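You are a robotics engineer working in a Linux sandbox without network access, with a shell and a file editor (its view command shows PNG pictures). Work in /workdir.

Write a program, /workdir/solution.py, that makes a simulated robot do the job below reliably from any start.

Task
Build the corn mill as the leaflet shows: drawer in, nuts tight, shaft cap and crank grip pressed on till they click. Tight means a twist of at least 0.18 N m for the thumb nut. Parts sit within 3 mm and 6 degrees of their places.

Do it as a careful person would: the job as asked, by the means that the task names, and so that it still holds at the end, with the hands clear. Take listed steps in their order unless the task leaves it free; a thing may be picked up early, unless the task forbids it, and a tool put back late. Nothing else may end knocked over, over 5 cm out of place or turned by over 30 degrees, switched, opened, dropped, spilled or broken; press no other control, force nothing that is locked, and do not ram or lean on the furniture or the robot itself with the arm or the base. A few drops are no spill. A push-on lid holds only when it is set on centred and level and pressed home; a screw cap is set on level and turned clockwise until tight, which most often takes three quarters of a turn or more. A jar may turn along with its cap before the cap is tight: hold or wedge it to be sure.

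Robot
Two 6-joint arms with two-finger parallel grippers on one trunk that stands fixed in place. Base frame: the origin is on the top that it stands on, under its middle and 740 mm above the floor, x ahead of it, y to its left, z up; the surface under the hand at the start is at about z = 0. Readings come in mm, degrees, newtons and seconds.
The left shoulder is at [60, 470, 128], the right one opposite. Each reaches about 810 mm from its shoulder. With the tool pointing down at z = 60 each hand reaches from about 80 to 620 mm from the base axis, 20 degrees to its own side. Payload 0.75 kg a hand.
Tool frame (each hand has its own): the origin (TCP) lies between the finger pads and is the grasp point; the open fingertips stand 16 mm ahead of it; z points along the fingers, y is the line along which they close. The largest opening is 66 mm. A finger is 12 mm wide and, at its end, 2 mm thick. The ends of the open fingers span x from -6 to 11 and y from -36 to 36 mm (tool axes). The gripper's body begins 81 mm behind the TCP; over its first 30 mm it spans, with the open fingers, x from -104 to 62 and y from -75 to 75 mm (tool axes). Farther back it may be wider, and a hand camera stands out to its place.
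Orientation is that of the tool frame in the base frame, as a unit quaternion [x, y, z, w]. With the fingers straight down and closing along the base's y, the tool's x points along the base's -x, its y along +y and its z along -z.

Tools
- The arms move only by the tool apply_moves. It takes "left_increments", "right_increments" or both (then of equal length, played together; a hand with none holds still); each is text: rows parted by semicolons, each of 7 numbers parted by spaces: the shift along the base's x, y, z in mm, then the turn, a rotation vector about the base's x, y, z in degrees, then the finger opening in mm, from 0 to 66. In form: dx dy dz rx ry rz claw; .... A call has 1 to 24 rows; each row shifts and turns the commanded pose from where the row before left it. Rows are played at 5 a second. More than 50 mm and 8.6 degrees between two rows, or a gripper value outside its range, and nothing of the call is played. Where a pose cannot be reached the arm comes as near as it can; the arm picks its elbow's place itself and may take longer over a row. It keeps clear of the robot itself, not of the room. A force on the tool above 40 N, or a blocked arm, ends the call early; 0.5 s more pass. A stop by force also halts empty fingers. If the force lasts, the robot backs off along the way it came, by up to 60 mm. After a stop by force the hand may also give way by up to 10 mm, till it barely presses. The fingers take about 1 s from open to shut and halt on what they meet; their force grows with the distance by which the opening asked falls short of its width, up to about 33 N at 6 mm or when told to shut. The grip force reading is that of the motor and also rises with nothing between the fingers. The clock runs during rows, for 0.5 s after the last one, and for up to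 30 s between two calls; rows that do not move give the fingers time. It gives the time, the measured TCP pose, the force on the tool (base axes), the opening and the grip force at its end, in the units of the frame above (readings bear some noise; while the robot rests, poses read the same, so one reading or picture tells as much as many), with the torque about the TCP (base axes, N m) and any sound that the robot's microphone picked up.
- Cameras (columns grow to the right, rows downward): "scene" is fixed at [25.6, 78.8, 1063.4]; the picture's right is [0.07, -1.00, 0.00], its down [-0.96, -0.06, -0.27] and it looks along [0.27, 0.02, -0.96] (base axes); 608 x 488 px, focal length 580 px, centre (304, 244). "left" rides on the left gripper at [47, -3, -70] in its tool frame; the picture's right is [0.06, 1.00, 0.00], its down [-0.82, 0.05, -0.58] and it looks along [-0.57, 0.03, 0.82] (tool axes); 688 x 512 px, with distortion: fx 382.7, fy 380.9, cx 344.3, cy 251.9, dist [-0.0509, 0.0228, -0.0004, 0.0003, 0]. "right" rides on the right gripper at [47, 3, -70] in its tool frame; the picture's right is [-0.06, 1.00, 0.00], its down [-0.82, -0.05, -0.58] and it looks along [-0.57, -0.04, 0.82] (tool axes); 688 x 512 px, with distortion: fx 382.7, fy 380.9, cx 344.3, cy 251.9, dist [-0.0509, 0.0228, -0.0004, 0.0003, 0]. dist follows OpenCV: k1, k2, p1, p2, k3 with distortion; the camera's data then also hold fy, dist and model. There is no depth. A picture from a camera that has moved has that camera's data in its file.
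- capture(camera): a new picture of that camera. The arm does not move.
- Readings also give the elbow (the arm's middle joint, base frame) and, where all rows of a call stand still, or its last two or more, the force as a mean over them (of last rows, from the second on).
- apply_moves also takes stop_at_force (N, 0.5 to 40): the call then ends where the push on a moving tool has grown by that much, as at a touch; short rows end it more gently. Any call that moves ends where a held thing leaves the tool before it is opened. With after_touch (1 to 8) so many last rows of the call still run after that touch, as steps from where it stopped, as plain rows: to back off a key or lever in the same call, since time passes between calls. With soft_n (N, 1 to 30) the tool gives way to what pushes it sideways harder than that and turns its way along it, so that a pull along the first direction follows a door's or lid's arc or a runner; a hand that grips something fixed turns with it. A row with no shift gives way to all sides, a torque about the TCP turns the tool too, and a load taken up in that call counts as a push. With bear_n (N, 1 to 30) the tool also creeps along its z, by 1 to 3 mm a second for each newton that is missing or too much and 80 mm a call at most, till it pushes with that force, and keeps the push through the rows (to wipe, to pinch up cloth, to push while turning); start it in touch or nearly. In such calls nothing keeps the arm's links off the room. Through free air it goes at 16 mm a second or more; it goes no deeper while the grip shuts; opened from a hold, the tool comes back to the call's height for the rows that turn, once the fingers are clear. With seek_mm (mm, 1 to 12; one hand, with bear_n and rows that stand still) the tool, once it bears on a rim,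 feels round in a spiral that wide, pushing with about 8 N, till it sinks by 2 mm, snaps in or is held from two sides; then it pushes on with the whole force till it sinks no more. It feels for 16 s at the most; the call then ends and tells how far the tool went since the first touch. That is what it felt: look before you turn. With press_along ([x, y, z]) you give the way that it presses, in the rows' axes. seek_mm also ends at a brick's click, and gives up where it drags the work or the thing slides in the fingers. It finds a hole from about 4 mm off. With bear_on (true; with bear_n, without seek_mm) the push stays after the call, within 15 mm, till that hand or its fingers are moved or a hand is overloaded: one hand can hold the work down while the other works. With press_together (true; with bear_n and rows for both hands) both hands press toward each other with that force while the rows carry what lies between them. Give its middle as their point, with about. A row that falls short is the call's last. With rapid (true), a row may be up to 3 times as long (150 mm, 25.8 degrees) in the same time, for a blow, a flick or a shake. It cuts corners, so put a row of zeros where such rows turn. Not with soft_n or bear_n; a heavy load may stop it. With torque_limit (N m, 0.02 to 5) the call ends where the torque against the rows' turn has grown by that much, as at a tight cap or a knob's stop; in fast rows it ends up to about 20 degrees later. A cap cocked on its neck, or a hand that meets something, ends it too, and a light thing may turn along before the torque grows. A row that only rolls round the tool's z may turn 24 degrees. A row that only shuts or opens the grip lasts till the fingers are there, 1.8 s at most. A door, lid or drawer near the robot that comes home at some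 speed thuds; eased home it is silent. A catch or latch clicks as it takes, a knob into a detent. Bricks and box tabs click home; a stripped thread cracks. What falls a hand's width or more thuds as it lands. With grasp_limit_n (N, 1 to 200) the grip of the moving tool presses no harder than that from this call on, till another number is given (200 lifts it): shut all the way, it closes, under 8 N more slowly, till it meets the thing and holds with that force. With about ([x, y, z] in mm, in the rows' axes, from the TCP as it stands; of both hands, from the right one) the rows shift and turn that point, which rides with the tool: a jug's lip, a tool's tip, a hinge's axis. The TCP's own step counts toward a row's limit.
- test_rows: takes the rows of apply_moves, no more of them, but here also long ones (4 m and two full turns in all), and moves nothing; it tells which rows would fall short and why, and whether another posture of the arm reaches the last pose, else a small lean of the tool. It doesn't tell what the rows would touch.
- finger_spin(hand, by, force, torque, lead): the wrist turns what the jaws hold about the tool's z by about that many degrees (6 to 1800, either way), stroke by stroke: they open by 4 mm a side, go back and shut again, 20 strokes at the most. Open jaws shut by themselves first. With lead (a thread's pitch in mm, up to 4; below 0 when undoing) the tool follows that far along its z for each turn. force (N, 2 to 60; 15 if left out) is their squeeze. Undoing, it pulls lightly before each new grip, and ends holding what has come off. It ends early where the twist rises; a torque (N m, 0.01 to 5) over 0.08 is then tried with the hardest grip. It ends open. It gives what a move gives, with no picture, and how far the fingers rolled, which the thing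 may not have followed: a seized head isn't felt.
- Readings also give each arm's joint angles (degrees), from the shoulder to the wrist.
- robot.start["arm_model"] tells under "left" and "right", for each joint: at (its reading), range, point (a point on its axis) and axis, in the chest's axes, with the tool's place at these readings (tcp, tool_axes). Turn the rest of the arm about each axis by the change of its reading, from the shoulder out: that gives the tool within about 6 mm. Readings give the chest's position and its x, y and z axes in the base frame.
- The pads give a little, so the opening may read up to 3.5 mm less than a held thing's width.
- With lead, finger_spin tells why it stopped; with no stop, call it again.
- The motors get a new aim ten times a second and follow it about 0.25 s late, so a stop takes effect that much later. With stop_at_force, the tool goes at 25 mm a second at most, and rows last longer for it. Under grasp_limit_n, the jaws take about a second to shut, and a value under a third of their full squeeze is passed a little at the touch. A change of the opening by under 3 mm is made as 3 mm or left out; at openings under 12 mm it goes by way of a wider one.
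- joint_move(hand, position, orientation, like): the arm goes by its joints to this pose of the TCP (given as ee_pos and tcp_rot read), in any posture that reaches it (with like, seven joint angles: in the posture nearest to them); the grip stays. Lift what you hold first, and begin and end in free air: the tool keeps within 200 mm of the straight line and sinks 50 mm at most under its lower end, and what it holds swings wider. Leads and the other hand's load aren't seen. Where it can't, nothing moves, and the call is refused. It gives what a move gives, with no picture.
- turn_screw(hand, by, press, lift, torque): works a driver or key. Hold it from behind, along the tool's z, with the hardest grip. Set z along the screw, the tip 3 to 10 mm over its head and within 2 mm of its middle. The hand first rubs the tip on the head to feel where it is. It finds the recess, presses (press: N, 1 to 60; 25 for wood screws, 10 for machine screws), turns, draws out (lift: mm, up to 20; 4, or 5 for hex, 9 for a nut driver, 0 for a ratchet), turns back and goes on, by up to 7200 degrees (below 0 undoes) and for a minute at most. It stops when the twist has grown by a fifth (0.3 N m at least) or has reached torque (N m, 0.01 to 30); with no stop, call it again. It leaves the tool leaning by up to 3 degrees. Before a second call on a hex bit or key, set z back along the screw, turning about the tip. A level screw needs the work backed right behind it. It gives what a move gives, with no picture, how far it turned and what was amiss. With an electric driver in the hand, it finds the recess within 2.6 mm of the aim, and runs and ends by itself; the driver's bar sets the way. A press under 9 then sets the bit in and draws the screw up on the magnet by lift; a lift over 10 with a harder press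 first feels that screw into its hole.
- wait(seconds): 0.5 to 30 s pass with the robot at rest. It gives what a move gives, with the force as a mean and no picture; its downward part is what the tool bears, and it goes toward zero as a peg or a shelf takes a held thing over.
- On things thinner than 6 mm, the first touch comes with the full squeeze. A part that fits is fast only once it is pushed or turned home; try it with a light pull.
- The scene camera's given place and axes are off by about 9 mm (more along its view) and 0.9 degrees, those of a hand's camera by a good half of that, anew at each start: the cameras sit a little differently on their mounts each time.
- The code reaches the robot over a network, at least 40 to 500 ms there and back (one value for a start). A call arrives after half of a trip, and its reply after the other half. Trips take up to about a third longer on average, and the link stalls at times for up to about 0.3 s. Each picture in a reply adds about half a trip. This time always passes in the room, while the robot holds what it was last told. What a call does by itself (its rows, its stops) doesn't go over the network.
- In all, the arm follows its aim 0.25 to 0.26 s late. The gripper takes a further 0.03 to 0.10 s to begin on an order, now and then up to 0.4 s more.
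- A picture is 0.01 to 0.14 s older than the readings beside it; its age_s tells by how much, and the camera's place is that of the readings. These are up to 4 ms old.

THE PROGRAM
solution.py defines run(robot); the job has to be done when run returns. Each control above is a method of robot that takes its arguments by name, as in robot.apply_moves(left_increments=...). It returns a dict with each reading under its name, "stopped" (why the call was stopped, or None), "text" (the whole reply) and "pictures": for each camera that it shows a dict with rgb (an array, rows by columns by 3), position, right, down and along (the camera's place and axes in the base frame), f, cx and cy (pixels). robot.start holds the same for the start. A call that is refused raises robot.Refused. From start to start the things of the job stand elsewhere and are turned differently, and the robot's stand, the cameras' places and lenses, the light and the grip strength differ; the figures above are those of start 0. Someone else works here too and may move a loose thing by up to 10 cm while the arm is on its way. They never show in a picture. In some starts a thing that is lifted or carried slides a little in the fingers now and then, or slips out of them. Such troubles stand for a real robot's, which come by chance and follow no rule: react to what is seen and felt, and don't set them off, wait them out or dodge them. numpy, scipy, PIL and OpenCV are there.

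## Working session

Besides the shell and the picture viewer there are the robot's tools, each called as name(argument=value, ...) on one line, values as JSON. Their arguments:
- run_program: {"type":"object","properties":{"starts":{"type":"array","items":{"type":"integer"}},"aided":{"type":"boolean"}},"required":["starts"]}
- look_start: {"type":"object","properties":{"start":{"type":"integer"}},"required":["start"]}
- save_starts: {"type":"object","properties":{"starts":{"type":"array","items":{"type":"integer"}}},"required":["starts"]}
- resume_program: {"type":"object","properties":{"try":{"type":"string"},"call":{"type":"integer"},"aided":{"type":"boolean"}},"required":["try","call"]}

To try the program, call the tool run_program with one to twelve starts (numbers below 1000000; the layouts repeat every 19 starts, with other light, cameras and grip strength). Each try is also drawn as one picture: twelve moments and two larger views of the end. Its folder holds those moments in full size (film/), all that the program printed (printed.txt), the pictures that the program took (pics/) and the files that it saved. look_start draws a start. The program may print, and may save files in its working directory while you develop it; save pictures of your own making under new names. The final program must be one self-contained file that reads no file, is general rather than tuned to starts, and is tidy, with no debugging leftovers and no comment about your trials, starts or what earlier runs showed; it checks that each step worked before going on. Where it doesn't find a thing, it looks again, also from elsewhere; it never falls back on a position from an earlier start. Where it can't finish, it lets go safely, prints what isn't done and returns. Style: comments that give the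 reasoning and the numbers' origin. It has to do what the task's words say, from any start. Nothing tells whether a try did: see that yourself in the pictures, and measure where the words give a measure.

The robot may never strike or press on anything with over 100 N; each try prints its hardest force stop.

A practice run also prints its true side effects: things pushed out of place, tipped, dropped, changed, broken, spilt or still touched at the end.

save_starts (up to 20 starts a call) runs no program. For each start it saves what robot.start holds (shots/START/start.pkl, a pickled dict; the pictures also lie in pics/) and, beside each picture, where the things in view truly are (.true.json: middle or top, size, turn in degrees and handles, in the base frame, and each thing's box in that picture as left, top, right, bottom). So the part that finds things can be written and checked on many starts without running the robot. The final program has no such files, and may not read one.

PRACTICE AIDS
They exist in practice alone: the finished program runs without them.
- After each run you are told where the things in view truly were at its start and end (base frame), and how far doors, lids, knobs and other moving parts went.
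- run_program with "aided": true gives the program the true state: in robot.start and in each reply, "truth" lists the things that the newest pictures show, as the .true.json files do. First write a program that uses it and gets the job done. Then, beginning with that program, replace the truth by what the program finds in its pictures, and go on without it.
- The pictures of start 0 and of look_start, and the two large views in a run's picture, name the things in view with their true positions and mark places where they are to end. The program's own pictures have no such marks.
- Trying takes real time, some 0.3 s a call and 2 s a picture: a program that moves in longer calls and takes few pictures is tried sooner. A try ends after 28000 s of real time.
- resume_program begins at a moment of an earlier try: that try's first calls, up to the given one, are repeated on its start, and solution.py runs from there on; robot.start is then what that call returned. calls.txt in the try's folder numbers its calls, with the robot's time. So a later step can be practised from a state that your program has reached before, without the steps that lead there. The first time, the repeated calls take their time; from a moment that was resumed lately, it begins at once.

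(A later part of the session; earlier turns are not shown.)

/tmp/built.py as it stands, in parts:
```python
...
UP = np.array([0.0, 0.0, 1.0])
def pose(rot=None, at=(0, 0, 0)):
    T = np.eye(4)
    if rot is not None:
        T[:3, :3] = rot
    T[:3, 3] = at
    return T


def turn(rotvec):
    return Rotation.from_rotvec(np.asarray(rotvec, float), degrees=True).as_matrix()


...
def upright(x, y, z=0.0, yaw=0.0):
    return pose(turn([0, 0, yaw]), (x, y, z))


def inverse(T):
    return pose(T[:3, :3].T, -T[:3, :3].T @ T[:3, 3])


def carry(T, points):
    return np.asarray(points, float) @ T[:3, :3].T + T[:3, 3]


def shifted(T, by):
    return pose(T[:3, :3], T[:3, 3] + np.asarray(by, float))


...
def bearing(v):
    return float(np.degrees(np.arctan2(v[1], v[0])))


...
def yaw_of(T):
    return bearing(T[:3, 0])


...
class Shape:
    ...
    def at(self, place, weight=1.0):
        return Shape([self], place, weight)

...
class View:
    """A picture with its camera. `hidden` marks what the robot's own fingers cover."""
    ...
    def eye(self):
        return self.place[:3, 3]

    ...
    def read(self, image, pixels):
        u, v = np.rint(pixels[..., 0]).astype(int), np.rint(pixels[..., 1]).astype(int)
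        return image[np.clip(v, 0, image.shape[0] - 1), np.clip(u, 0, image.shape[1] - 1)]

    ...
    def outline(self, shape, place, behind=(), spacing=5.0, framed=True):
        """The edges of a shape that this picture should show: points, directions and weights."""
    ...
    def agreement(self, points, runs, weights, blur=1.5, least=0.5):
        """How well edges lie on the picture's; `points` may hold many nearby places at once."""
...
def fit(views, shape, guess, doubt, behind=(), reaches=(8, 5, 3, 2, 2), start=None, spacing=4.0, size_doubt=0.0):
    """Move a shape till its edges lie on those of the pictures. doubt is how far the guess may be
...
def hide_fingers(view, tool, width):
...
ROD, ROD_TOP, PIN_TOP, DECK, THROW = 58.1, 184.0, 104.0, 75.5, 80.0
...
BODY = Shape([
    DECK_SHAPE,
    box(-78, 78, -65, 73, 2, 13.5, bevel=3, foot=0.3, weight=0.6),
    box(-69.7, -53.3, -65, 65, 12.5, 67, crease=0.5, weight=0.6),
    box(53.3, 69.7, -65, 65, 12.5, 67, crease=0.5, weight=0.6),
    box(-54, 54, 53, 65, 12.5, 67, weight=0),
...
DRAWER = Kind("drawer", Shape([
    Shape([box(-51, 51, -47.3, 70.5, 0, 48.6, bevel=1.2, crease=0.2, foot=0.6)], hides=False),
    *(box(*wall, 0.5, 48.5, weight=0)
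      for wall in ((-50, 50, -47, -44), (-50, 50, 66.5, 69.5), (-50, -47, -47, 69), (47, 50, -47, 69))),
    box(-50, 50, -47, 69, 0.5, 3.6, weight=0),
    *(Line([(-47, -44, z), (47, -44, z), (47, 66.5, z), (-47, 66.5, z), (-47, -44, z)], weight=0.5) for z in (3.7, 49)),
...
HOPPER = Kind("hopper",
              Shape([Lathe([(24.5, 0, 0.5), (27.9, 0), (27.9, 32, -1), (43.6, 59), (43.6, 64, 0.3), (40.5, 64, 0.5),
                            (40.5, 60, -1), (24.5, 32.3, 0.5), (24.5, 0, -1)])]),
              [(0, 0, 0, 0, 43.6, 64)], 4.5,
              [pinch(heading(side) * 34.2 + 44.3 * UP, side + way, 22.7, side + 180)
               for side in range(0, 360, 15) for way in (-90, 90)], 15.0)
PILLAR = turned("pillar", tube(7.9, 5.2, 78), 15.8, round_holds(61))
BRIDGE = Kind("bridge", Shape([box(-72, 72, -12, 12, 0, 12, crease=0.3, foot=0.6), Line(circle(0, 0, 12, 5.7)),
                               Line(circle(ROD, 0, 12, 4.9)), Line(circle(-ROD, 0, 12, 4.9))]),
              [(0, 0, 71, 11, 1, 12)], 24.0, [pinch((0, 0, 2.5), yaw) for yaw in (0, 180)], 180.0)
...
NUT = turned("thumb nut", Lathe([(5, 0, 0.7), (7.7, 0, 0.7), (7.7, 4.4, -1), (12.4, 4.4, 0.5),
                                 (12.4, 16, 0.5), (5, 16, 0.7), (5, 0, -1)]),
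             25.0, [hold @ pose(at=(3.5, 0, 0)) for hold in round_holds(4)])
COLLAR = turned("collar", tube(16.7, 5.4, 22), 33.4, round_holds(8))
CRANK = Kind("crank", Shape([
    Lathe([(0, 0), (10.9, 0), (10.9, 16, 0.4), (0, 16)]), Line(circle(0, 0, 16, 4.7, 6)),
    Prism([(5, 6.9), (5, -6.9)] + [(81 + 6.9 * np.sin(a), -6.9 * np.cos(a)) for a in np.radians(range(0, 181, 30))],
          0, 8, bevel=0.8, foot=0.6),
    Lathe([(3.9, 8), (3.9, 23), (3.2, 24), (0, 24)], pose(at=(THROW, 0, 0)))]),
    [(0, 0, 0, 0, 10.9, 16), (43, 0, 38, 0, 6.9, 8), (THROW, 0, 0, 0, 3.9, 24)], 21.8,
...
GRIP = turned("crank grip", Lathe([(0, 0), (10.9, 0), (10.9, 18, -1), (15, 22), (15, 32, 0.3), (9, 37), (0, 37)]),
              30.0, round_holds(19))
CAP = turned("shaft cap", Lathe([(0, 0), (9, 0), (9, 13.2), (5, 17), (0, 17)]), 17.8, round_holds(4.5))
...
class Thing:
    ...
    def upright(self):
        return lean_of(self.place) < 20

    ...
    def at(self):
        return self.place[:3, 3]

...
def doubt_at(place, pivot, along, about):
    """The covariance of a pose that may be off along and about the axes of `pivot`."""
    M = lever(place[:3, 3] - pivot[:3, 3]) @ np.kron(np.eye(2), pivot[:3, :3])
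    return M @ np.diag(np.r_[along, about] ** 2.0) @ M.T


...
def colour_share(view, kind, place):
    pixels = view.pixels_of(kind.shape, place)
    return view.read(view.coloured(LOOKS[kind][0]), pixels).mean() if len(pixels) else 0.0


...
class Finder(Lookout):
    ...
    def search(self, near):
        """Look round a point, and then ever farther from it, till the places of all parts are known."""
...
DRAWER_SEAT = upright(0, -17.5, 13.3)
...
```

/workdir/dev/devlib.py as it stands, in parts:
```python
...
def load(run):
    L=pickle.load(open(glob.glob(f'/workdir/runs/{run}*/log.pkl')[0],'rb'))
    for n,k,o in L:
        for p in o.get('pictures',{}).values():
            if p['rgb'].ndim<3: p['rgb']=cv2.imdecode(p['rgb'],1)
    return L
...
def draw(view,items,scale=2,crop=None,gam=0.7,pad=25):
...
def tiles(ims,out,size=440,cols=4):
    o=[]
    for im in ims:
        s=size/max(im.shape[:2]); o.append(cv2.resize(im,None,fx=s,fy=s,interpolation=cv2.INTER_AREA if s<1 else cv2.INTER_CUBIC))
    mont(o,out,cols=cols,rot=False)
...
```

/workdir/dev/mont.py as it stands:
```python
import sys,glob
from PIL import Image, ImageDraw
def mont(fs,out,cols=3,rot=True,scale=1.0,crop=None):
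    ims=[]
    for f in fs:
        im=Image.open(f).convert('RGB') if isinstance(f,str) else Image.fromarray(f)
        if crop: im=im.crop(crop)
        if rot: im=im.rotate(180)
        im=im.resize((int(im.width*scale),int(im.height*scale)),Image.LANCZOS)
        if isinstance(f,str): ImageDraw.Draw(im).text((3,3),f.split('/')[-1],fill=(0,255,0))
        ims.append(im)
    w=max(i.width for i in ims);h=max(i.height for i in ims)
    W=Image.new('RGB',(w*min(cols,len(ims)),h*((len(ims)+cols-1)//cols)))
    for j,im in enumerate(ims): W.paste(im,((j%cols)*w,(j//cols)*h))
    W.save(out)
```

```bash
cd /workdir && cat > /tmp/m2.py <<'E'
import sys; sys.path.insert(0,'/workdir/dev')
from devlib import *
import re
def fits(run):
    f=open(f'/workdir/runs/{run}/fits.pkl','rb'); out=[]
    while True:
        try: out.append(pickle.load(f))
        except EOFError: return out
fitted=[(HOPPER,at(0,86)),(PILLAR,at(ROD,76)),(PILLAR,at(-ROD,76)),(BRIDGE,at(0,154)),(NUT,at(ROD,166)),(NUT,at(-ROD,166)),(COLLAR,at(0,166)),(CAP,at(0,206)),(DRAWER,DRAWER_SEAT)]
def mk(L,e):
    """view in the mill's frame"""
    v=View(L[e['i']][2]['pictures'][e['hand']],e['place']); hide_fingers(v,e['tool'],e['width'])
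    return v
cases=[]
for d in sorted(glob.glob('/workdir/runs/03[0-9]*/notes.txt')+glob.glob('/workdir/runs/040*/notes.txt')):
    run=d.split('/')[-2]; t=open(d).read(); m=re.search(r'(\d+) ## STEP 15',t); m2=re.search(r'(\d+) ## STEP 16',t)
    if not m or not m2 or not t.startswith('0'): continue
    a,b=int(m.group(1)),int(m2.group(1)); F=[e for e in fits(run) if e['n']>=a]
    L=pickle.load(open(f'/workdir/runs/{run}/log.pkl','rb')); c=dict(run=run)
    def item(e):
        mill=[x for x in F if x['name']=='mill' and x['n']==e['n']]
        if not mill: return None
        mill=mill[-1]; p=dict(L[e['i']][2]['pictures']['left']); p['rgb']=cv2.imdecode(p['rgb'],1)
        cam=inverse(mill['found'][0])@mill['place']; T=cam@inverse(e['place'])
        return dict(pic=p,cam=cam,tool=T@e['tool'],width=e['width'],found=T@e['found'][0],args=e['args'])
    far=[e for e in F if e['name']=='crank' and e['n']<b]; near=[e for e in F if str(e['name']).startswith('held') and e['n']<b and e['hand']=='left']; after=[e for e in F if e['name']=='crank' and e['n']>=b]
    c['far']=item(far[-1]); c['near']=item(near[-1]); c['after']=[item(e) for e in after]
    cases.append(c); print(run,c['near'] is not None,len(after))
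pickle.dump(cases,open('/tmp/crank_cases.pkl','wb'))
E
python3 /tmp/m2.py 2>&1 | tr '\n' ';'
```

```text
030_start63 True 2;030_start64 True 2;030_start65 True 2;030_start66 True 1;030_start67 True 1;030_start68 True 1;030_start70 True 1;030_start71 True 1;030_start72 True 2;031_start65 True 2;031_start67 True 2;031_start69 True 1;031_start72 True 1;032_start73 True 1;032_start74 True 1;032_start75 True 1;032_start76 True 2;032_start77 True 1;032_start78 True 1;037_start80 True 1;039_start81 True 2;039_start82 True 1;039_start83 True 1;039_start84 True 2;039_start85 True 2;039_start86 True 2;039_start87 True 1;040_start88 True 2;040_start89 True 1;040_start90 True 2;040_start91 True 2;040_start92 True 1;040_start93 True 2;040_start99 True 1;
```

```bash
cd /workdir && python3 - <<'E'
import glob,re,collections
S=collections.defaultdict(list); G=collections.defaultdict(list)
for f in sorted(glob.glob('runs/03[0-9]*/notes.txt')+glob.glob('runs/040*/notes.txt')):
    t=open(f).read()
    for m in re.finditer(r'## STEP (\d+)(.*?)(?=## STEP|\Z)',t,re.S):
        s=[float(x) for x in re.findall(r'\d+ seat (-?[\d.]+)',m.group(2))]
        g=[float(x) for x in re.findall(r'gate [\d.]+ \[.*?\] (-?[\d.]+)',m.group(2))]
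        if s: S[int(m.group(1))].append(s); G[int(m.group(1))].append(g)
for k in sorted(S):
    print(k,len(S[k]),'max first',max(s[0] for s in S[k]),'multi',[s for s in S[k] if len(s)>1][:6],'gate misses',[sum(x>=2 for x in g) for g in G[k] if any(x>=2 for x in g)])
E
cat > /tmp/m3.py <<'E'
import sys; sys.path.insert(0,'/workdir/dev')
from devlib import *
cases=pickle.load(open('/tmp/crank_cases.pkl','rb'))
fitted=[(HOPPER,at(0,86)),(PILLAR,at(ROD,76)),(PILLAR,at(-ROD,76)),(BRIDGE,at(0,154)),(NUT,at(ROD,166)),(NUT,at(-ROD,166)),(COLLAR,at(0,166)),(CAP,at(0,206)),(DRAWER,DRAWER_SEAT)]
B=[BODY.at(np.eye(4))]+[k.shape.at(s) for k,s in fitted]
def mk(it):
    v=View(it['pic'],it['cam']); hide_fingers(v,it['tool'],it['width']); return v
def polar(s):
    p=carry(s,(THROW,0,24)); return np.array([np.hypot(*p[:2]),bearing(p),p[2]])
def sight(view,yaw0,behind,span):
    best=(-9,None)
    for yaw in yaw0+np.array(span):
      for sag in (0,1.5,3,4.5):
        place=at(0,188,yaw)@pose(turn([0,sag,0]))
        p,r,w=view.outline(CRANK.shape,place,behind,3.0)
        s=view.agreement(carry(place,p),r@place[:3,:3].T,w,0.8)*(len(p)>20)
        if s>best[0]: best=(s,place,yaw)
    guess=at(0,188,best[2])@pose(turn([0,1,0]))
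    f=fit([view],CRANK.shape,guess,doubt_at(guess,guess,(0.5,0.5,1.0),(1.0,2.5,3.0)),behind,(5,3,2),best[1])
    return f,best[0]
if __name__=='__main__':
  ims=[]
  for c in cases:
    far,near=c['far'],c['near']; y=yaw_of(far['found'])
    v=mk(near); beh=B+[GRIP.shape.at(near['found'])]
    f,s=sight(v,y,beh,np.arange(-10,10.1,1))
    ff,sf=sight(mk(far),y,B,np.arange(-4,4.1,1))
    print(c['run'],'far',polar(far['found']),f"{far['args'][0]:.2f}",'far2',polar(ff.place),f'{ff.share:.2f} near',polar(f.place),f'{f.share:.2f} {f.count} {s:.2f} d',(polar(f.place)-polar(far['found']))*(1,1.4,1))
    ims.append(draw(v,[(CRANK.shape,f.place,(0,255,255),beh)],3,(270,60,430,220)))
  tiles(ims[-24:],'/tmp/a.png',260,6)
E
python3 /tmp/m3.py
```

```text
3 35 max first 12.42 multi [[12.42, 11.89, 11.8, 11.93, 11.63, 11.8]] gate misses [1, 1]
4 35 max first 1.3 multi [] gate misses [1, 1, 2, 1, 1, 1, 1]
5 35 max first 0.95 multi [] gate misses [1]
6 35 max first 19.3 multi [[19.3, 17.2, 16.99, 17.49, 18.79, 20.94]] gate misses [1, 1, 1, 1, 3, 1, 1, 1, 1, 1, 1, 3, 1, 1, 1, 1, 3, 1, 1]
7 34 max first 1.5 multi [] gate misses [1]
8 34 max first 2.91 multi [] gate misses [1, 1, 1]
9 34 max first 11.64 multi [[11.64, 11.63, -0.15], [10.57, 10.56, 10.47, -0.27]] gate misses [3, 1, 1, 1, 1, 1, 1, 1, 1, 1, 1, 1, 2, 1]
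10 34 max first 0.86 multi [] gate misses [1, 1, 1, 1, 1, 1, 1, 1]
11 34 max first 0.99 multi [] gate misses [2, 1, 1]
12 34 max first 1.96 multi [] gate misses [20]
13 34 max first 0.85 multi [] gate misses [1, 1]
14 35 max first 1.61 multi [[0.08, -1.69, -1.12, -1.51]] gate misses [7, 2, 1, 1, 1, 1, 2]
15 35 max first 0.96 multi [] gate misses []
030_start63 far [ 80.1  -31.39 210.57] 0.61 far2 [ 80.87 -30.7  208.28] 0.62 near [ 80.64 -31.13 210.  ] 0.68 26 0.57 d [ 0.54  0.36 -0.57]
030_start64 far [ 79.96 -32.79 210.82] 0.64 far2 [ 80.85 -31.96 208.4 ] 0.64 near [ 80.08 -32.62 211.65] 0.46 28 0.63 d [0.13 0.24 0.83]
030_start65 far [ 80.01 -32.27 211.76] 0.72 far2 [ 80.44 -31.14 208.75] 0.75 near [ 80.03 -31.14 212.05] 0.40 23 0.60 d [0.02 1.58 0.29]
030_start66 far [ 79.79 -32.45 211.67] 0.65 far2 [ 80.12 -31.87 210.11] 0.68 near [ 80.85 -31.24 209.35] 0.38 21 0.64 d [ 1.06  1.7  -2.32]
030_start67 far [ 80.63 -30.62 210.08] 0.74 far2 [ 80.63 -30.72 210.07] 0.79 near [ 80.96 -30.61 208.57] 0.50 26 0.59 d [ 0.33  0.02 -1.5 ]
030_start68 far [ 79.87 -30.55 211.51] 0.73 far2 [ 80.54 -29.83 209.52] 0.65 near [ 80.81 -29.96 209.54] 0.48 27 0.61 d [ 0.94  0.83 -1.98]
030_start70 far [ 80.8  -29.93 209.15] 0.77 far2 [ 80.86 -29.91 208.98] 0.77 near [ 80.64 -29.37 209.8 ] 0.59 29 0.64 d [-0.16  0.78  0.66]
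030_start71 far [ 81.18 -29.71 208.13] 0.67 far2 [ 81.52 -29.77 206.88] 0.72 near [ 80.72 -29.64 209.62] 0.51 30 0.56 d [-0.46  0.09  1.49]
030_start72 far [ 80.51 -31.98 209.64] 0.69 far2 [ 80.63 -31.99 209.34] 0.72 near [ 80.63 -32.84 210.03] 0.62 7 0.69 d [ 0.11 -1.19  0.39]
031_start65 far [ 79.86 -31.52 211.66] 0.69 far2 [ 80.42 -30.79 209.57] 0.69 near [ 80.86 -30.41 209.29] 0.44 27 0.65 d [ 1.    1.55 -2.37]
031_start67 far [ 79.82 -34.1  212.52] 0.74 far2 [ 80.1  -34.02 211.58] 0.73 near [ 80.74 -33.34 209.46] 0.47 24 0.61 d [ 0.92  1.07 -3.06]
031_start69 far [ 80.11 -32.2  211.69] 0.77 far2 [ 80.12 -32.23 211.58] 0.76 near [ 80.02 -32.44 211.78] 0.60 36 0.61 d [-0.08 -0.33  0.09]
031_start72 far [ 80.91 -29.83 208.07] 0.61 far2 [ 81.19 -30.06 207.2 ] 0.60 near [ 81.07 -30.11 208.48] 0.48 24 0.64 d [ 0.17 -0.38  0.41]
032_start73 far [ 79.5  -31.73 213.09] 0.67 far2 [ 80.16 -31.19 211.  ] 0.71 near [ 81.02 -30.23 208.27] 0.52 26 0.67 d [ 1.52  2.1  -4.82]
032_start74 far [ 80.5  -28.56 209.07] 0.81 far2 [ 80.6  -28.49 208.75] 0.81 near [ 80.94 -28.37 208.86] 0.41 20 0.59 d [ 0.44  0.27 -0.2 ]
032_start75 far [ 80.02 -31.58 211.55] 0.67 far2 [ 80.04 -31.51 211.31] 0.68 near [ 80.69 -30.39 209.61] 0.56 27 0.67 d [ 0.67  1.66 -1.93]
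032_start76 far [ 79.63 -33.97 212.5 ] 0.75 far2 [ 81.14 -32.48 207.64] 0.71 near [ 80.38 -33.09 210.86] 0.58 32 0.59 d [ 0.76  1.23 -1.64]
032_start77 far [ 80.13 -29.99 209.62] 0.76 far2 [ 80.95 -30.35 206.64] 0.77 near [ 80.75 -30.34 209.78] 0.48 23 0.63 d [ 0.62 -0.49  0.16]
032_start78 far [ 80.26 -30.48 210.56] 0.63 far2 [ 80.85 -30.13 208.59] 0.71 near [ 80.69 -30.34 209.75] 0.48 28 0.49 d [ 0.43  0.2  -0.81]
037_start80 far [ 79.58 -32.26 213.26] 0.62 far2 [ 79.73 -32.13 212.75] 0.60 near [ 80.54 -30.93 209.8 ] 0.62 30 0.61 d [ 0.95  1.86 -3.46]
039_start81 far [ 79.85 -31.29 211.75] 0.75 far2 [ 79.98 -31.   210.98] 0.74 near [ 80.59 -30.1  210.14] 0.57 33 0.62 d [ 0.74  1.67 -1.62]
039_start82 far [ 80.81 -29.67 208.92] 0.61 far2 [ 80.99 -29.59 208.28] 0.64 near [ 81.04 -30.23 208.57] 0.54 23 0.45 d [ 0.23 -0.78 -0.35]
039_start83 far [ 79.95 -30.99 211.95] 0.68 far2 [ 80.45 -30.27 209.88] 0.69 near [ 80.39 -30.15 210.63] 0.51 29 0.58 d [ 0.45  1.18 -1.33]
039_start84 far [ 79.78 -34.23 211.74] 0.67 far2 [ 81.23 -32.91 207.04] 0.72 near [ 80.59 -33.54 210.11] 0.57 35 0.54 d [ 0.81  0.97 -1.63]
039_start85 far [ 79.59 -31.49 212.32] 0.64 far2 [ 81.   -29.79 207.89] 0.65 near [ 80.99 -30.12 208.91] 0.49 23 0.68 d [ 1.4   1.92 -3.41]
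039_start86 far [ 79.51 -25.77 213.5 ] 0.80 far2 [ 79.51 -25.77 213.43] 0.80 near [ 80.61 -26.03 210.04] 0.52 30 0.57 d [ 1.1  -0.36 -3.46]
039_start87 far [ 80.34 -31.37 210.36] 0.71 far2 [ 80.6  -31.04 209.51] 0.70 near [ 80.96 -30.68 209.09] 0.33 18 0.58 d [ 0.62  0.97 -1.26]
040_start88 far [ 79.84 -33.51 212.84] 0.72 far2 [ 80.02 -33.38 212.08] 0.71 near [ 80.9  -32.46 208.82] 0.49 25 0.68 d [ 1.05  1.47 -4.02]
040_start89 far [ 80.5  -31.22 209.89] 0.53 far2 [ 81.28 -30.77 207.31] 0.69 near [ 80.6  -31.44 209.97] 0.40 21 0.67 d [ 0.1  -0.31  0.08]
040_start90 far [ 80.76 -28.24 209.11] 0.61 far2 [ 80.91 -28.27 208.35] 0.64 near [ 81.1  -29.33 208.4 ] 0.58 18 0.66 d [ 0.33 -1.52 -0.71]
040_start91 far [ 79.89 -29.78 210.04] 0.82 far2 [ 80.31 -30.08 208.48] 0.79 near [ 81.17 -29.58 208.17] 0.47 23 0.60 d [ 1.29  0.28 -1.87]
040_start92 far [ 80.2  -30.43 211.38] 0.68 far2 [ 80.25 -30.35 211.11] 0.68 near [ 80.99 -29.38 208.76] 0.42 20 0.67 d [ 0.79  1.47 -2.62]
040_start93 far [ 79.47 -34.36 213.88] 0.51 far2 [ 80.4  -32.67 209.22] 0.53 near [ 80.66 -32.8  209.84] 0.47 24 0.52 d [ 1.18  2.19 -4.05]
040_start99 far [ 79.92 -31.37 211.98] 0.72 far2 [ 80.27 -30.97 210.63] 0.71 near [ 80.95 -29.93 209.03] 0.64 33 0.61 d [ 1.03  2.01 -2.94]
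```

View /tmp/a.png

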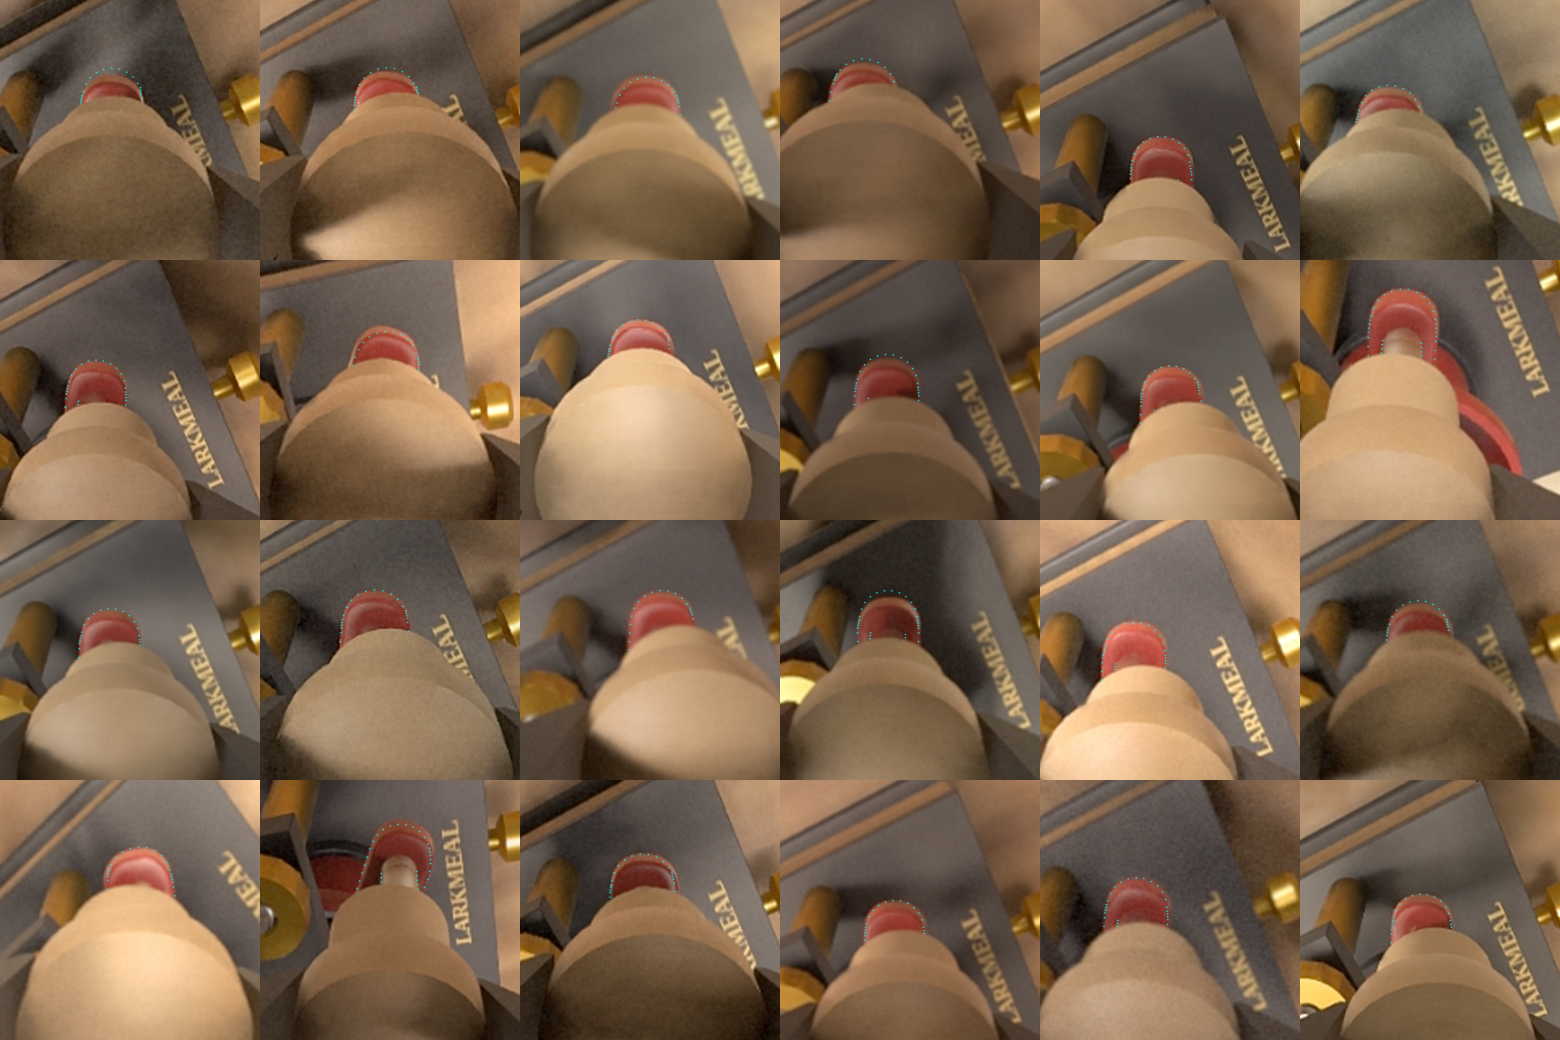

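```bash
cd /workdir && cat > /tmp/m4.py <<'E'
import sys; sys.path.insert(0,'/workdir/dev')
sys.path.insert(0,'/tmp')
from m3 import *
SAG=1.8
def sight2(view,yaws,behind,dd=(0.5,0.5,0.5),da=(1.0,0.8,3.0)):
    places=[at(0,188,y)@pose(turn([0,SAG,0])) for y in yaws]; sc=[]
    for place in places:
        p,r,w=view.outline(CRANK.shape,place,behind,3.0)
        sc.append(view.agreement(carry(place,p),r@place[:3,:3].T,w,0.8)*(len(p)>20))
    guess=places[int(np.argmax(sc))]
    return fit([view],CRANK.shape,guess,doubt_at(guess,guess,dd,da),behind,(5,3,2)),max(sc)
def sf(view,kind,guess,behind):
    doubt=np.diag([1.0,1.0,6.0,2.0,2.0,3.0])**2
    tries=[fit([view],kind.shape,guess,doubt,behind,(5,3,2),shifted(guess,z*UP),size_doubt=0.01) for z in (0,4,8,13,19,26)]
    f=max(tries,key=lambda f:f.share-0.008*abs(f.place[2,3]-guess[2,3])); return f'{f.share:.2f}/{f.count:3d}/{f.place[2,3]-guess[2,3]:4.1f}/c{colour_share(view,kind,f.place):.1f}'
D=[]
for c in cases:
    far,near=c['far'],c['near']
    vf=mk(far); ff,s1=sight2(vf,np.arange(-60,0,2),B)
    v=mk(near); beh=B+[GRIP.shape.at(near['found'])]
    f,s=sight2(v,yaw_of(ff.place)+np.arange(-8,8.1,1),beh)
    neg=max(sight2(v,yaw_of(ff.place)+w*np.arange(8,24,1),beh)[1] for w in (-1,1))
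    d=(polar(f.place)-polar(ff.place))*(1,1.4,1); D.append(d)
    a=c['after'][0]; va=mk(a); g=GRIP.shape.at(upright(*carry(f.place,(THROW,0,24))-16*UP)); fa,sa=sight2(va,np.arange(-60,0,2),B+[g])
    Bc=[b for b,(k,_) in zip(B[1:],fitted) if k is not CAP]+B[:1]
    print(c['run'][4:],f'far {ff.share:.2f} {s1:.2f} near {f.share:.2f} {s:.2f} neg {neg:.2f}',d,f'after {fa.share:.2f} {sa:.2f} {yaw_of(fa.place):.1f} ({a["args"][2]:.1f})',
      'grip',sf(va,GRIP,upright(*carry(fa.place,(THROW,0,24))-16*UP),B+[CRANK.shape.at(fa.place)]),'none',sf(vf,GRIP,upright(*carry(ff.place,(THROW,0,24))-16*UP),B+[CRANK.shape.at(ff.place)]),
      'cap',sf(vf,CAP,at(0,206),Bc+[CRANK.shape.at(ff.place)]))
print(np.mean(D,0),np.std(D,0))
E
python3 /tmp/m4.py; grep -n -B8 -A14 "seat 12.42" runs/0[34]*/notes.txt | cut -c6-150 | head -30;  grep -n -B3 -A14 "seat 19.30" runs/0[34]*/notes.txt | cut -c6-150 | head -24
```

```text
start63 far 0.63 0.49 near 0.73 0.63 neg 0.30 [ 0.24 -0.2   0.31] after 0.73 0.61 -31.5 (-32.2) grip 0.73/ 46/-0.9/c0.8 none 0.17/ 10/-0.2/c0.0 cap 1.00/ 31/ 0.7/c0.8
start64 far 0.67 0.59 near 0.50 0.60 neg 0.45 [ 0.59  0.24 -0.11] after 0.78 0.60 -32.6 (-33.7) grip 0.88/ 57/ 0.1/c0.8 none 0.34/ 22/ 0.1/c0.0 cap 1.00/ 33/ 0.1/c0.6
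start65 far 0.72 0.54 near 0.51 0.58 neg 0.42 [ 0.62  0.42 -0.47] after 0.80 0.65 -31.9 (-32.6) grip 0.76/ 46/-1.4/c0.7 none 0.20/ 12/-0.9/c0.2 cap 1.00/ 32/ 0.5/c0.7
start66 far 0.65 0.59 near 0.36 0.60 neg 0.44 [ 0.43  0.16 -0.21] after 0.76 0.63 -30.5 (-31.2) grip 0.77/ 48/ 0.0/c0.9 none 0.22/ 13/-0.1/c0.0 cap 1.00/ 32/-0.4/c0.9
start67 far 0.77 0.59 near 0.40 0.57 neg 0.41 [ 0.08 -0.01 -0.19] after 0.57 0.51 -29.1 (-29.4) grip 0.84/ 47/-0.8/c1.0 none 0.42/ 25/ 0.2/c0.1 cap 1.00/ 31/ 0.1/c0.7
start68 far 0.67 0.58 near 0.47 0.62 neg 0.43 [ 0.32 -0.2  -0.12] after 0.76 0.62 -27.8 (-28.5) grip 0.66/ 41/-0.5/c0.9 none 0.11/  5/ 0.6/c0.7 cap 0.98/ 32/ 0.6/c0.8
start70 far 0.78 0.68 near 0.60 0.58 neg 0.51 [-0.06  0.76  0.27] after 0.78 0.71 -30.6 (-30.8) grip 0.77/ 48/-1.3/c0.9 none 0.17/ 11/ 3.4/c0.0 cap 0.93/ 32/ 3.6/c0.8
start71 far 0.66 0.56 near 0.50 0.49 neg 0.34 [-0.3  -0.09  0.25] after 0.67 0.68 -30.6 (-30.5) grip 0.90/ 61/-1.1/c0.9 none 0.11/  7/ 4.5/c0.1 cap 0.64/ 23/ 6.9/c0.8
start72 far 0.72 0.61 near 0.65 0.56 neg 0.28 [0.07 0.25 0.14] after 0.58 0.54 -32.9 (-32.9) grip 0.73/ 46/-1.4/c0.8 none 0.06/  4/-0.7/c0.7 cap 0.99/ 33/ 2.5/c0.8
start65 far 0.71 0.51 near 0.44 0.65 neg 0.45 [ 0.52  0.52 -0.24] after 0.79 0.57 -31.7 (-32.6) grip 0.68/ 40/ 0.1/c0.8 none 0.46/ 20/ 3.2/c0.0 cap 1.00/ 32/ 0.1/c0.7
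start67 far 0.71 0.57 near 0.48 0.58 neg 0.45 [ 0.12  0.69 -0.24] after 0.70 0.54 -34.2 (-34.5) grip 0.84/ 48/ 1.0/c1.0 none 0.50/ 31/11.3/c0.0 cap 1.00/ 33/ 1.7/c0.7
start69 far 0.71 0.59 near 0.55 0.59 neg 0.48 [ 0.12 -0.54 -0.27] after 0.74 0.64 -30.3 (-30.6) grip 0.79/ 44/ 0.0/c0.8 none 0.31/ 18/-0.9/c0.0 cap 0.95/ 30/ 0.9/c0.6
start72 far 0.57 0.54 near 0.45 0.61 neg 0.45 [ 0.25 -0.63  0.43] after 0.59 0.63 -31.8 (-31.2) grip 0.73/ 42/-1.8/c0.9 none 0.12/  7/ 2.4/c0.8 cap 0.94/ 32/ 0.6/c0.8
start73 far 0.69 0.53 near 0.40 0.63 neg 0.45 [ 0.04  0.54 -0.04] after 0.62 0.58 -30.1 (-30.5) grip 0.62/ 38/ 1.1/c1.0 none 0.25/ 16/ 3.5/c0.4 cap 1.00/ 33/-0.0/c0.7
start74 far 0.78 0.60 near 0.48 0.59 neg 0.43 [0.4  0.22 0.15] after 0.78 0.61 -29.1 (-29.8) grip 0.81/ 49/-0.8/c0.7 none 0.04/  2/-0.4/c0.4 cap 0.91/ 28/ 1.7/c0.8
start75 far 0.67 0.52 near 0.59 0.64 neg 0.43 [ 0.35  1.1  -0.32] after 0.75 0.58 -29.3 (-29.8) grip 0.38/ 24/ 1.0/c0.7 none 0.24/ 15/ 3.8/c0.3 cap 0.96/ 31/ 0.2/c0.7
start76 far 0.70 0.54 near 0.53 0.58 neg 0.46 [ 0.12 -0.19  0.24] after 0.80 0.62 -33.7 (-34.2) grip 0.80/ 48/-0.3/c0.8 none 0.46/ 29/ 0.0/c0.0 cap 1.00/ 31/ 1.4/c0.7
start77 far 0.72 0.60 near 0.59 0.56 neg 0.39 [ 0.19 -0.8   0.4 ] after 0.65 0.66 -29.5 (-29.1) grip 0.86/ 53/-1.6/c0.9 none 0.17/ 11/-1.2/c0.8 cap 0.94/ 31/ 2.1/c0.9
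start78 far 0.69 0.53 near 0.50 0.46 neg 0.42 [ 0.18  0.2  -0.15] after 0.74 0.60 -29.3 (-29.7) grip 0.81/ 50/-1.4/c0.8 none 0.09/  5/ 0.6/c0.1 cap 1.00/ 33/ 2.2/c0.8
start80 far 0.61 0.52 near 0.58 0.61 neg 0.48 [-0.07  0.17 -0.14] after 0.69 0.72 -29.8 (-30.5) grip 0.56/ 35/ 0.5/c1.0 none 0.20/ 13/ 6.4/c0.4 cap 1.00/ 32/ 1.2/c0.7
start81 far 0.74 0.60 near 0.55 0.57 neg 0.47 [ 0.45  0.17 -0.14] after 0.75 0.64 -30.5 (-31.4) grip 0.70/ 42/ 0.0/c0.7 none 0.19/ 10/ 1.1/c0.7 cap 1.00/ 32/ 0.6/c0.7
start82 far 0.63 0.48 near 0.63 0.48 neg 0.21 [ 0.31 -0.65 -0.14] after 0.82 0.65 -29.7 (-30.2) grip 0.94/ 58/-1.6/c0.8 none 0.13/  8/-0.7/c0.1 cap 0.97/ 31/ 3.9/c0.8
start83 far 0.70 0.58 near 0.47 0.58 neg 0.42 [ 0.23  0.06 -0.13] after 0.83 0.61 -29.1 (-29.8) grip 0.77/ 48/-0.8/c0.9 none 0.51/ 35/10.1/c0.0 cap 1.00/ 32/ 2.0/c0.8
start84 far 0.65 0.47 near 0.56 0.54 neg 0.40 [0.11 0.04 0.02] after 0.77 0.61 -34.2 (-35.0) grip 0.85/ 54/-0.5/c0.9 none 0.45/ 27/ 2.9/c0.0 cap 1.00/ 34/ 1.3/c0.8
start85 far 0.61 0.62 near 0.38 0.67 neg 0.48 [0.25 0.48 0.11] after 0.61 0.60 -30.6 (-31.7) grip 0.74/ 44/ 0.0/c0.7 none 0.43/ 23/11.0/c0.0 cap 1.00/ 32/-0.4/c0.6
start86 far 0.71 0.65 near 0.48 0.53 neg 0.44 [-0.02 -0.23  0.01] after 0.67 0.67 -25.2 (-25.0) grip 0.77/ 45/ 2.2/c1.0 none 0.35/ 21/ 1.6/c0.0 cap 0.94/ 28/ 1.8/c0.8
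start87 far 0.70 0.51 near 0.51 0.58 neg 0.47 [ 0.28  0.31 -0.04] after 0.77 0.59 -29.6 (-30.6) grip 0.54/ 34/-0.2/c0.8 none 0.10/  6/ 0.7/c0.2 cap 1.00/ 32/-0.1/c0.8
start88 far 0.71 0.63 near 0.43 0.66 neg 0.53 [ 0.26  0.5  -0.41] after 0.64 0.68 -32.0 (-32.4) grip 0.78/ 45/-0.4/c1.0 none 0.44/ 28/ 5.3/c0.1 cap 0.98/ 30/ 0.3/c0.7
start89 far 0.56 0.50 near 0.37 0.69 neg 0.53 [ 0.04 -0.4   0.16] after 0.59 0.67 -29.6 (-30.2) grip 0.84/ 48/-1.7/c0.5 none 0.13/  8/ 6.1/c0.0 cap 1.00/ 33/ 0.3/c0.8
start90 far 0.59 0.51 near 0.66 0.65 neg 0.37 [ 0.   -1.6   0.29] after 0.59 0.51 -26.6 (-26.3) grip 0.88/ 53/-1.2/c0.9 none 0.08/  4/-0.3/c0.4 cap 0.37/ 11/ 6.3/c0.6
start91 far 0.81 0.63 near 0.43 0.55 neg 0.34 [ 0.55  0.25 -0.02] after 0.76 0.64 -28.8 (-28.2) grip 0.81/ 52/-1.6/c0.9 none 0.11/  7/-0.9/c0.8 cap 0.97/ 33/ 1.8/c0.8
start92 far 0.66 0.62 near 0.33 0.62 neg 0.49 [ 0.28  0.89 -0.39] after 0.49 0.65 -30.4 (-30.9) grip 0.42/ 24/ 0.1/c1.0 none 0.34/ 21/ 3.6/c0.2 cap 1.00/ 30/-0.4/c0.7
start93 far 0.52 0.53 near 0.51 0.52 neg 0.45 [ 0.26 -0.29  0.29] after 0.75 0.63 -33.2 (-33.8) grip 0.79/ 50/-1.1/c0.9 none 0.18/ 11/-0.4/c0.2 cap 0.89/ 29/ 1.2/c0.8
start99 far 0.72 0.57 near 0.68 0.56 neg 0.45 [ 0.47  1.   -0.38] after 0.71 0.62 -29.9 (-30.5) grip 0.74/ 46/-0.5/c0.9 none 0.21/ 13/ 0.2/c0.5 cap 1.00/ 30/-0.4/c0.5
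[ 0.23  0.09 -0.03] [0.2  0.55 0.25]
039_start87/notes.txt-76-163 mill 0.79 168 [0.5 0.7 -0.3 0.2 -0.1 0.1]
039_start87/notes.txt-77-163 held spring 0.72 41 15.30 [0.0 0.3 0.3 -0.0 0.0 -0.0]
039_start87/notes.txt-78-168 over [-0.1 -0.1 -0.1 0.1 -0.1 0.1]
039_start87/notes.txt-79-175 gate 104.00 [0.0 0.0] 3.14 [1.4 -2.3 16.1]
039_start87/notes.txt-80-177 mill 0.80 168 [0.0 0.9 -0.3 0.2 -0.1 0.2]
039_start87/notes.txt-81-177 held spring 0.65 34 15.00 [-0.4 -0.4 -0.1 -0.0 -0.0 0.0]
039_start87/notes.txt-82-180 over [-0.4 0.0 0.4 0.0 -0.0 -0.1]
039_start87/notes.txt-83-188 gate 104.00 [0.0 0.0] 1.51 [0.9 -3.5 18.4]
039_start87/notes.txt:84:191 seat 12.42 [0.0 0.0] [-0.3 -3.6 18.3]
039_start87/notes.txt-85-197 seat 11.89 [1.1 0.5] [-0.2 -1.1 23.1]
039_start87/notes.txt-86-201 seat 11.80 [-0.5 1.1] [1.4 -1.3 19.5]
039_start87/notes.txt-87-206 seat 11.93 [-1.1 -0.5] [1.3 -0.1 17.5]
039_start87/notes.txt-88-212 seat 11.63 [0.5 -1.1] [-2.5 2.9 22.4]
039_start87/notes.txt-89-217 seat 11.80 [1.6 1.8] [0.8 -4.1 19.4]
039_start87/notes.txt-90-222 mill 0.78 180 [0.2 0.5 -0.1 0.1 -0.2 0.2]
039_start87/notes.txt-91-222 fitted spring 0.76 32 [0.2 0.3 -1.6 -0.3 0.8 0.0]
039_start87/notes.txt-92-222 == STATE 3 set the spring on 222 t None
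039_start87/notes.txt-93-222 ## STEP 4 set the burr shaft on
039_start87/notes.txt-94-226 sight burr shaft 0.72 96 [-1.1 -3.1 0.0 -0.0 -0.1 -0.0] 1.00
039_start87/notes.txt-95-237 held burr shaft 0.68 85 7.20 [-0.3 -0.2 0.3 0.3 -0.4 -0.0]
039_start87/notes.txt-96-241 put -0.13 [2.2 8.3 12.9]
039_start87/notes.txt-97-247 sight burr shaft 0.81 103 [-1.0 -2.8 -0.0 0.0 -0.0 0.0] 0.93
039_start87/notes.txt-98-258 mill 0.90 191 [-0.5 0.3 -0.1 0.1 0.0 -0.1]
039_start99/notes.txt-179-461 held hopper 0.85 218 4.30 [-0.0 -0.1 -0.1 0.1 -0.1 0.0]
039_start99/notes.txt-180-468 over [0.9 -0.6 0.3 -0.1 -0.1 -0.1]
039_start99/notes.txt-181-476 gate 116 [0.0 0.0] 1.11 [-1.0 3.0 26.6]
039_start99/notes.txt:182:480 seat 19.30 [0.0 0.0] [-3.3 2.0 26.7]
039_start99/notes.txt-183-487 seat 17.20 [1.1 0.5] [-3.2 3.8 32.5]
039_start99/notes.txt-184-491 seat 16.99 [-0.5 1.1] [-2.0 5.8 29.9]
039_start99/notes.txt-185-495 seat 17.49 [-1.1 -0.5] [-2.1 6.0 31.4]
039_start99/notes.txt-186-501 seat 18.79 [0.5 -1.1] [-1.2 5.0 34.1]
039_start99/notes.txt-187-506 seat 20.94 [1.6 1.8] [-2.3 3.0 23.5]
039_start99/notes.txt-188-511 mill 0.87 71 [-0.0 0.4 0.1 0.0 -0.0 -0.0]
039_start99/notes.txt-189-511 fitted hopper 0.27 69 [-0.0 0.1 1.1 -0.9 -0.1 -0.0]
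039_start99/notes.txt-190-514 mill 0.94 225 [-0.0 -0.4 -0.1 0.0 0.0 -0.1]
039_start99/notes.txt-191-514 fitted hopper 0.22 45 [0.0 -0.3 3.6 -0.2 -0.8 0.0]
039_start99/notes.txt-192-516 mill 0.89 208 [0.0 0.7 -0.1 0.1 -0.0 -0.1]
039_start99/notes.txt-193-516 fitted hopper 0.23 49 [0.4 -0.0 5.0 0.3 0.7 0.0]
039_start99/notes.txt-194-518 mill 0.87 204 [-0.4 -0.3 0.1 0.1 0.0 -0.1]
039_start99/notes.txt-195-518 fitted hopper 0.21 42 [-0.2 -0.2 3.1 -1.0 1.1 -0.0]
039_start99/notes.txt-196-518 TROUBLE the hopper is not seen on its seat
```

```bash
cd /workdir && cat > /tmp/m5.py <<'E'
import sys; sys.path.insert(0,'/workdir/dev')
sys.path.insert(0,'/tmp')
from m3 import *
SAG=1.8
out=[]
for c in cases:
    far,near=c['far'],c['near']
    v=mk(near); beh=B+[GRIP.shape.at(near['found'])]
    yaws=yaw_of(far['found'])+np.arange(-8,8.1,0.5); sc=[]; n=[]
    for y in yaws:
        place=at(0,188,y)@pose(turn([0,SAG,0])); p,r,w=v.outline(CRANK.shape,place,beh,3.0); n.append((len(p),int((p[:,0]>60).sum())))
        sc.append(v.agreement(carry(place,p),r@place[:3,:3].T,w,0.8)*(len(p)>20))
    sc=np.array(sc); k=sc.argmax(); other=np.abs(yaws-yaws[k])>1.4
    print(c['run'][4:],f'{yaws[k]-yaw_of(far["found"]):+.1f} {sc[k]:.2f} next {sc[other].max():.2f} at {yaws[other][sc[other].argmax()]-yaws[k]:+.1f} +-0.5: {sc[k-1]:.2f} {sc[k+1]:.2f}',n[k],end=' | ')
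E
python3 /tmp/m5.py; cat dev/ed.py; sed -n 213,250p src/80_job.py; cat dev/build.py
```

```text
start63 +0.5 0.61 next 0.38 at -2.5 +-0.5: 0.57 0.29 (64, 49) | start64 +0.0 0.62 next 0.52 at -1.5 +-0.5: 0.55 0.60 (106, 24) | start65 +1.0 0.59 next 0.47 at -1.5 +-0.5: 0.57 0.54 (104, 28) | start66 +1.0 0.60 next 0.50 at -1.5 +-0.5: 0.58 0.55 (104, 20) | start67 -0.5 0.58 next 0.49 at +1.5 +-0.5: 0.55 0.57 (105, 14) | start68 +0.5 0.62 next 0.46 at -1.5 +-0.5: 0.51 0.61 (104, 33) | start70 +1.0 0.58 next 0.54 at +1.5 +-0.5: 0.56 0.56 (103, 15) | start71 +0.0 0.49 next 0.46 at -1.5 +-0.5: 0.48 0.47 (115, 20) | start72 -1.5 0.58 next 0.57 at +1.5 +-0.5: 0.55 0.57 (25, 20) | start65 +1.0 0.66 next 0.50 at -1.5 +-0.5: 0.64 0.59 (105, 27) | start67 +1.0 0.60 next 0.51 at +1.5 +-0.5: 0.59 0.55 (103, 17) | start69 +0.0 0.59 next 0.46 at +8.0 +-0.5: 0.50 0.55 (110, 22) | start72 -0.5 0.64 next 0.60 at +1.5 +-0.5: 0.60 0.62 (104, 17) | start73 +1.0 0.65 next 0.58 at -2.5 +-0.5: 0.59 0.65 (105, 17) | start74 +0.5 0.62 next 0.47 at -1.5 +-0.5: 0.58 0.54 (99, 24) | start75 +1.0 0.65 next 0.57 at -1.5 +-0.5: 0.64 0.64 (105, 16) | start76 +1.0 0.58 next 0.45 at +1.5 +-0.5: 0.58 0.49 (106, 33) | start77 -1.0 0.57 next 0.56 at +1.5 +-0.5: 0.50 0.57 (89, 19) | start78 +0.0 0.46 next 0.43 at +1.5 +-0.5: 0.45 0.45 (110, 21) | start80 +1.5 0.63 next 0.52 at +6.5 +-0.5: 0.59 0.51 (102, 28) | start81 +1.0 0.58 next 0.46 at -1.5 +-0.5: 0.54 0.53 (104, 28) | start82 -0.5 0.49 next 0.31 at +5.0 +-0.5: 0.30 0.42 (66, 36) | start83 +1.0 0.57 next 0.47 at +7.0 +-0.5: 0.55 0.49 (102, 24) | start84 +0.5 0.54 next 0.41 at -1.5 +-0.5: 0.50 0.45 (110, 28) | start85 +1.5 0.66 next 0.60 at -1.5 +-0.5: 0.66 0.62 (105, 21) | start86 -0.5 0.55 next 0.50 at +4.0 +-0.5: 0.53 0.52 (104, 35) | start87 +0.5 0.59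 next 0.51 at -1.5 +-0.5: 0.52 0.57 (105, 29) | start88 +1.0 0.68 next 0.58 at -1.5 +-0.5: 0.64 0.63 (108, 22) | start89 +0.5 0.69 next 0.56 at +1.5 +-0.5: 0.69 0.59 (109, 26) | start90 -1.0 0.65 next 0.40 at -5.5 +-0.5: 0.59 0.57 (61, 35) | start91 +0.0 0.55 next 0.47 at -1.5 +-0.5: 0.54 0.49 (109, 24) | start92 +1.0 0.63 next 0.53 at -2.0 +-0.5: 0.59 0.61 (97, 19) | start93 +1.5 0.53 next 0.43 at -9.5 +-0.5: 0.46 0.51 (97, 30) | start99 +1.5 0.59 next 0.50 at -1.5 +-0.5: 0.56 0.51 (98, 22) | def sub(f,a,b):
    f='/workdir/src/'+[n for n in __import__('os').listdir('/workdir/src') if n.startswith(str(f)) and n.endswith('.py')][0]
    s=open(f).read(); assert s.count(a)==1,(f,s.count(a),a); open(f,'w').write(s.replace(a,b))
def between(f,a,b,new):
    f='/workdir/src/'+[n for n in __import__('os').listdir('/workdir/src') if n.startswith(str(f)) and n.endswith('.py')][0]
    s=open(f).read(); i=s.index(a); j=s.index(b,i+1) if b else len(s); open(f,'w').write(s[:i]+new+s[j:])

    def height_on_pin(self, thing, seat, share=0.33):
        """How far a part is seen above a seat; None if it is not on that pin. One picture that shows
        it down there is enough; what seems amiss in one is looked at from other sides."""
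        arm, height = self.left, None
        self.seat(thing, seat)
        for side in (None, 0, 50, -50):
            view = snap(arm) if side is None else self.look_at(arm, thing.at + thing.kind.height * UP / 2, side, 150)
            if view is None:
                continue
            found = self.sight_fitted(self.checked(view), thing)
            if found.share > share and found.count > 8:
                height = found.place[2, 3] - thing.at[2]
                if height < 3.6:
                    return 0.0
        if height is None:
            thing.lose()
        else:
            self.seat(thing, shifted(seat, height * UP))
        return height

    def check_seat(self, thing, seat):
        if self.height_on_pin(thing, seat) != 0:
            raise Trouble(f"the {thing.kind.name} is not seen on its seat")

    def stack(self, thing, seat, gates, fall=0.0, cost=lambda tool: 0.0):
        """Set a part on. Where the hand cannot follow it right down, it slides the last `fall` mm."""
        lost_there = thing.place is None and np.linalg.norm(thing.haunt[:2] - (self.mill.place @ seat)[:2, 3]) < 25
        if (lost_there or thing.fitted) and self.height_on_pin(thing, seat, 0.5 if lost_there else 0.33) == 0:
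            return
        seat = shifted(self.bring(thing, shifted(seat, fall * UP), gates, cost), -fall * UP)
        self.let_go(self.left, 30)
        self.check_seat(thing, seat)

    def screw_on(self, nut, seat):
        """The nut slides down its rod till 7 mm above the bridge, where it takes the thread, of
        about 1.1 mm pitch. From there it is turned by strokes of the wrist, some seven of them."""
        arm, claw = self.left, NUT.width + 13
import glob,re,sys
s=open('/workdir/src/00_head.txt').read()+''.join(open(f).read() for f in sorted(glob.glob('/workdir/src/[1-9]*.py')))
s=re.sub(r'(?m)^ *note\(.*\n( {13}view=.*\n)?','',s)
assert 'note(' not in s
for a,c in (('except Trouble as trouble:\n                if last:','except Trouble:\n                if last:'),
            ('        found = max(tries, key=lambda f: f.share - 0.008 * abs(f.place[2, 3] - guess[2, 3]))\n        return found\n','        return max(tries, key=lambda f: f.share - 0.008 * abs(f.place[2, 3] - guess[2, 3]))\n'),
            ('        weighed = [w for w in weighed if room(carry(w[1], skin(kind)), known) > -8]\n        return weighed\n','        return [w for w in weighed if room(carry(w[1], skin(kind)), known) > -8]\n')):
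    assert s.count(a)==1,a
    s=s.replace(a,c)
compile(s,'solution','exec'); open(sys.argv[1] if len(sys.argv)>1 else '/workdir/solution.py','w').write(s); print(len(s.splitlines()),'lines')
```

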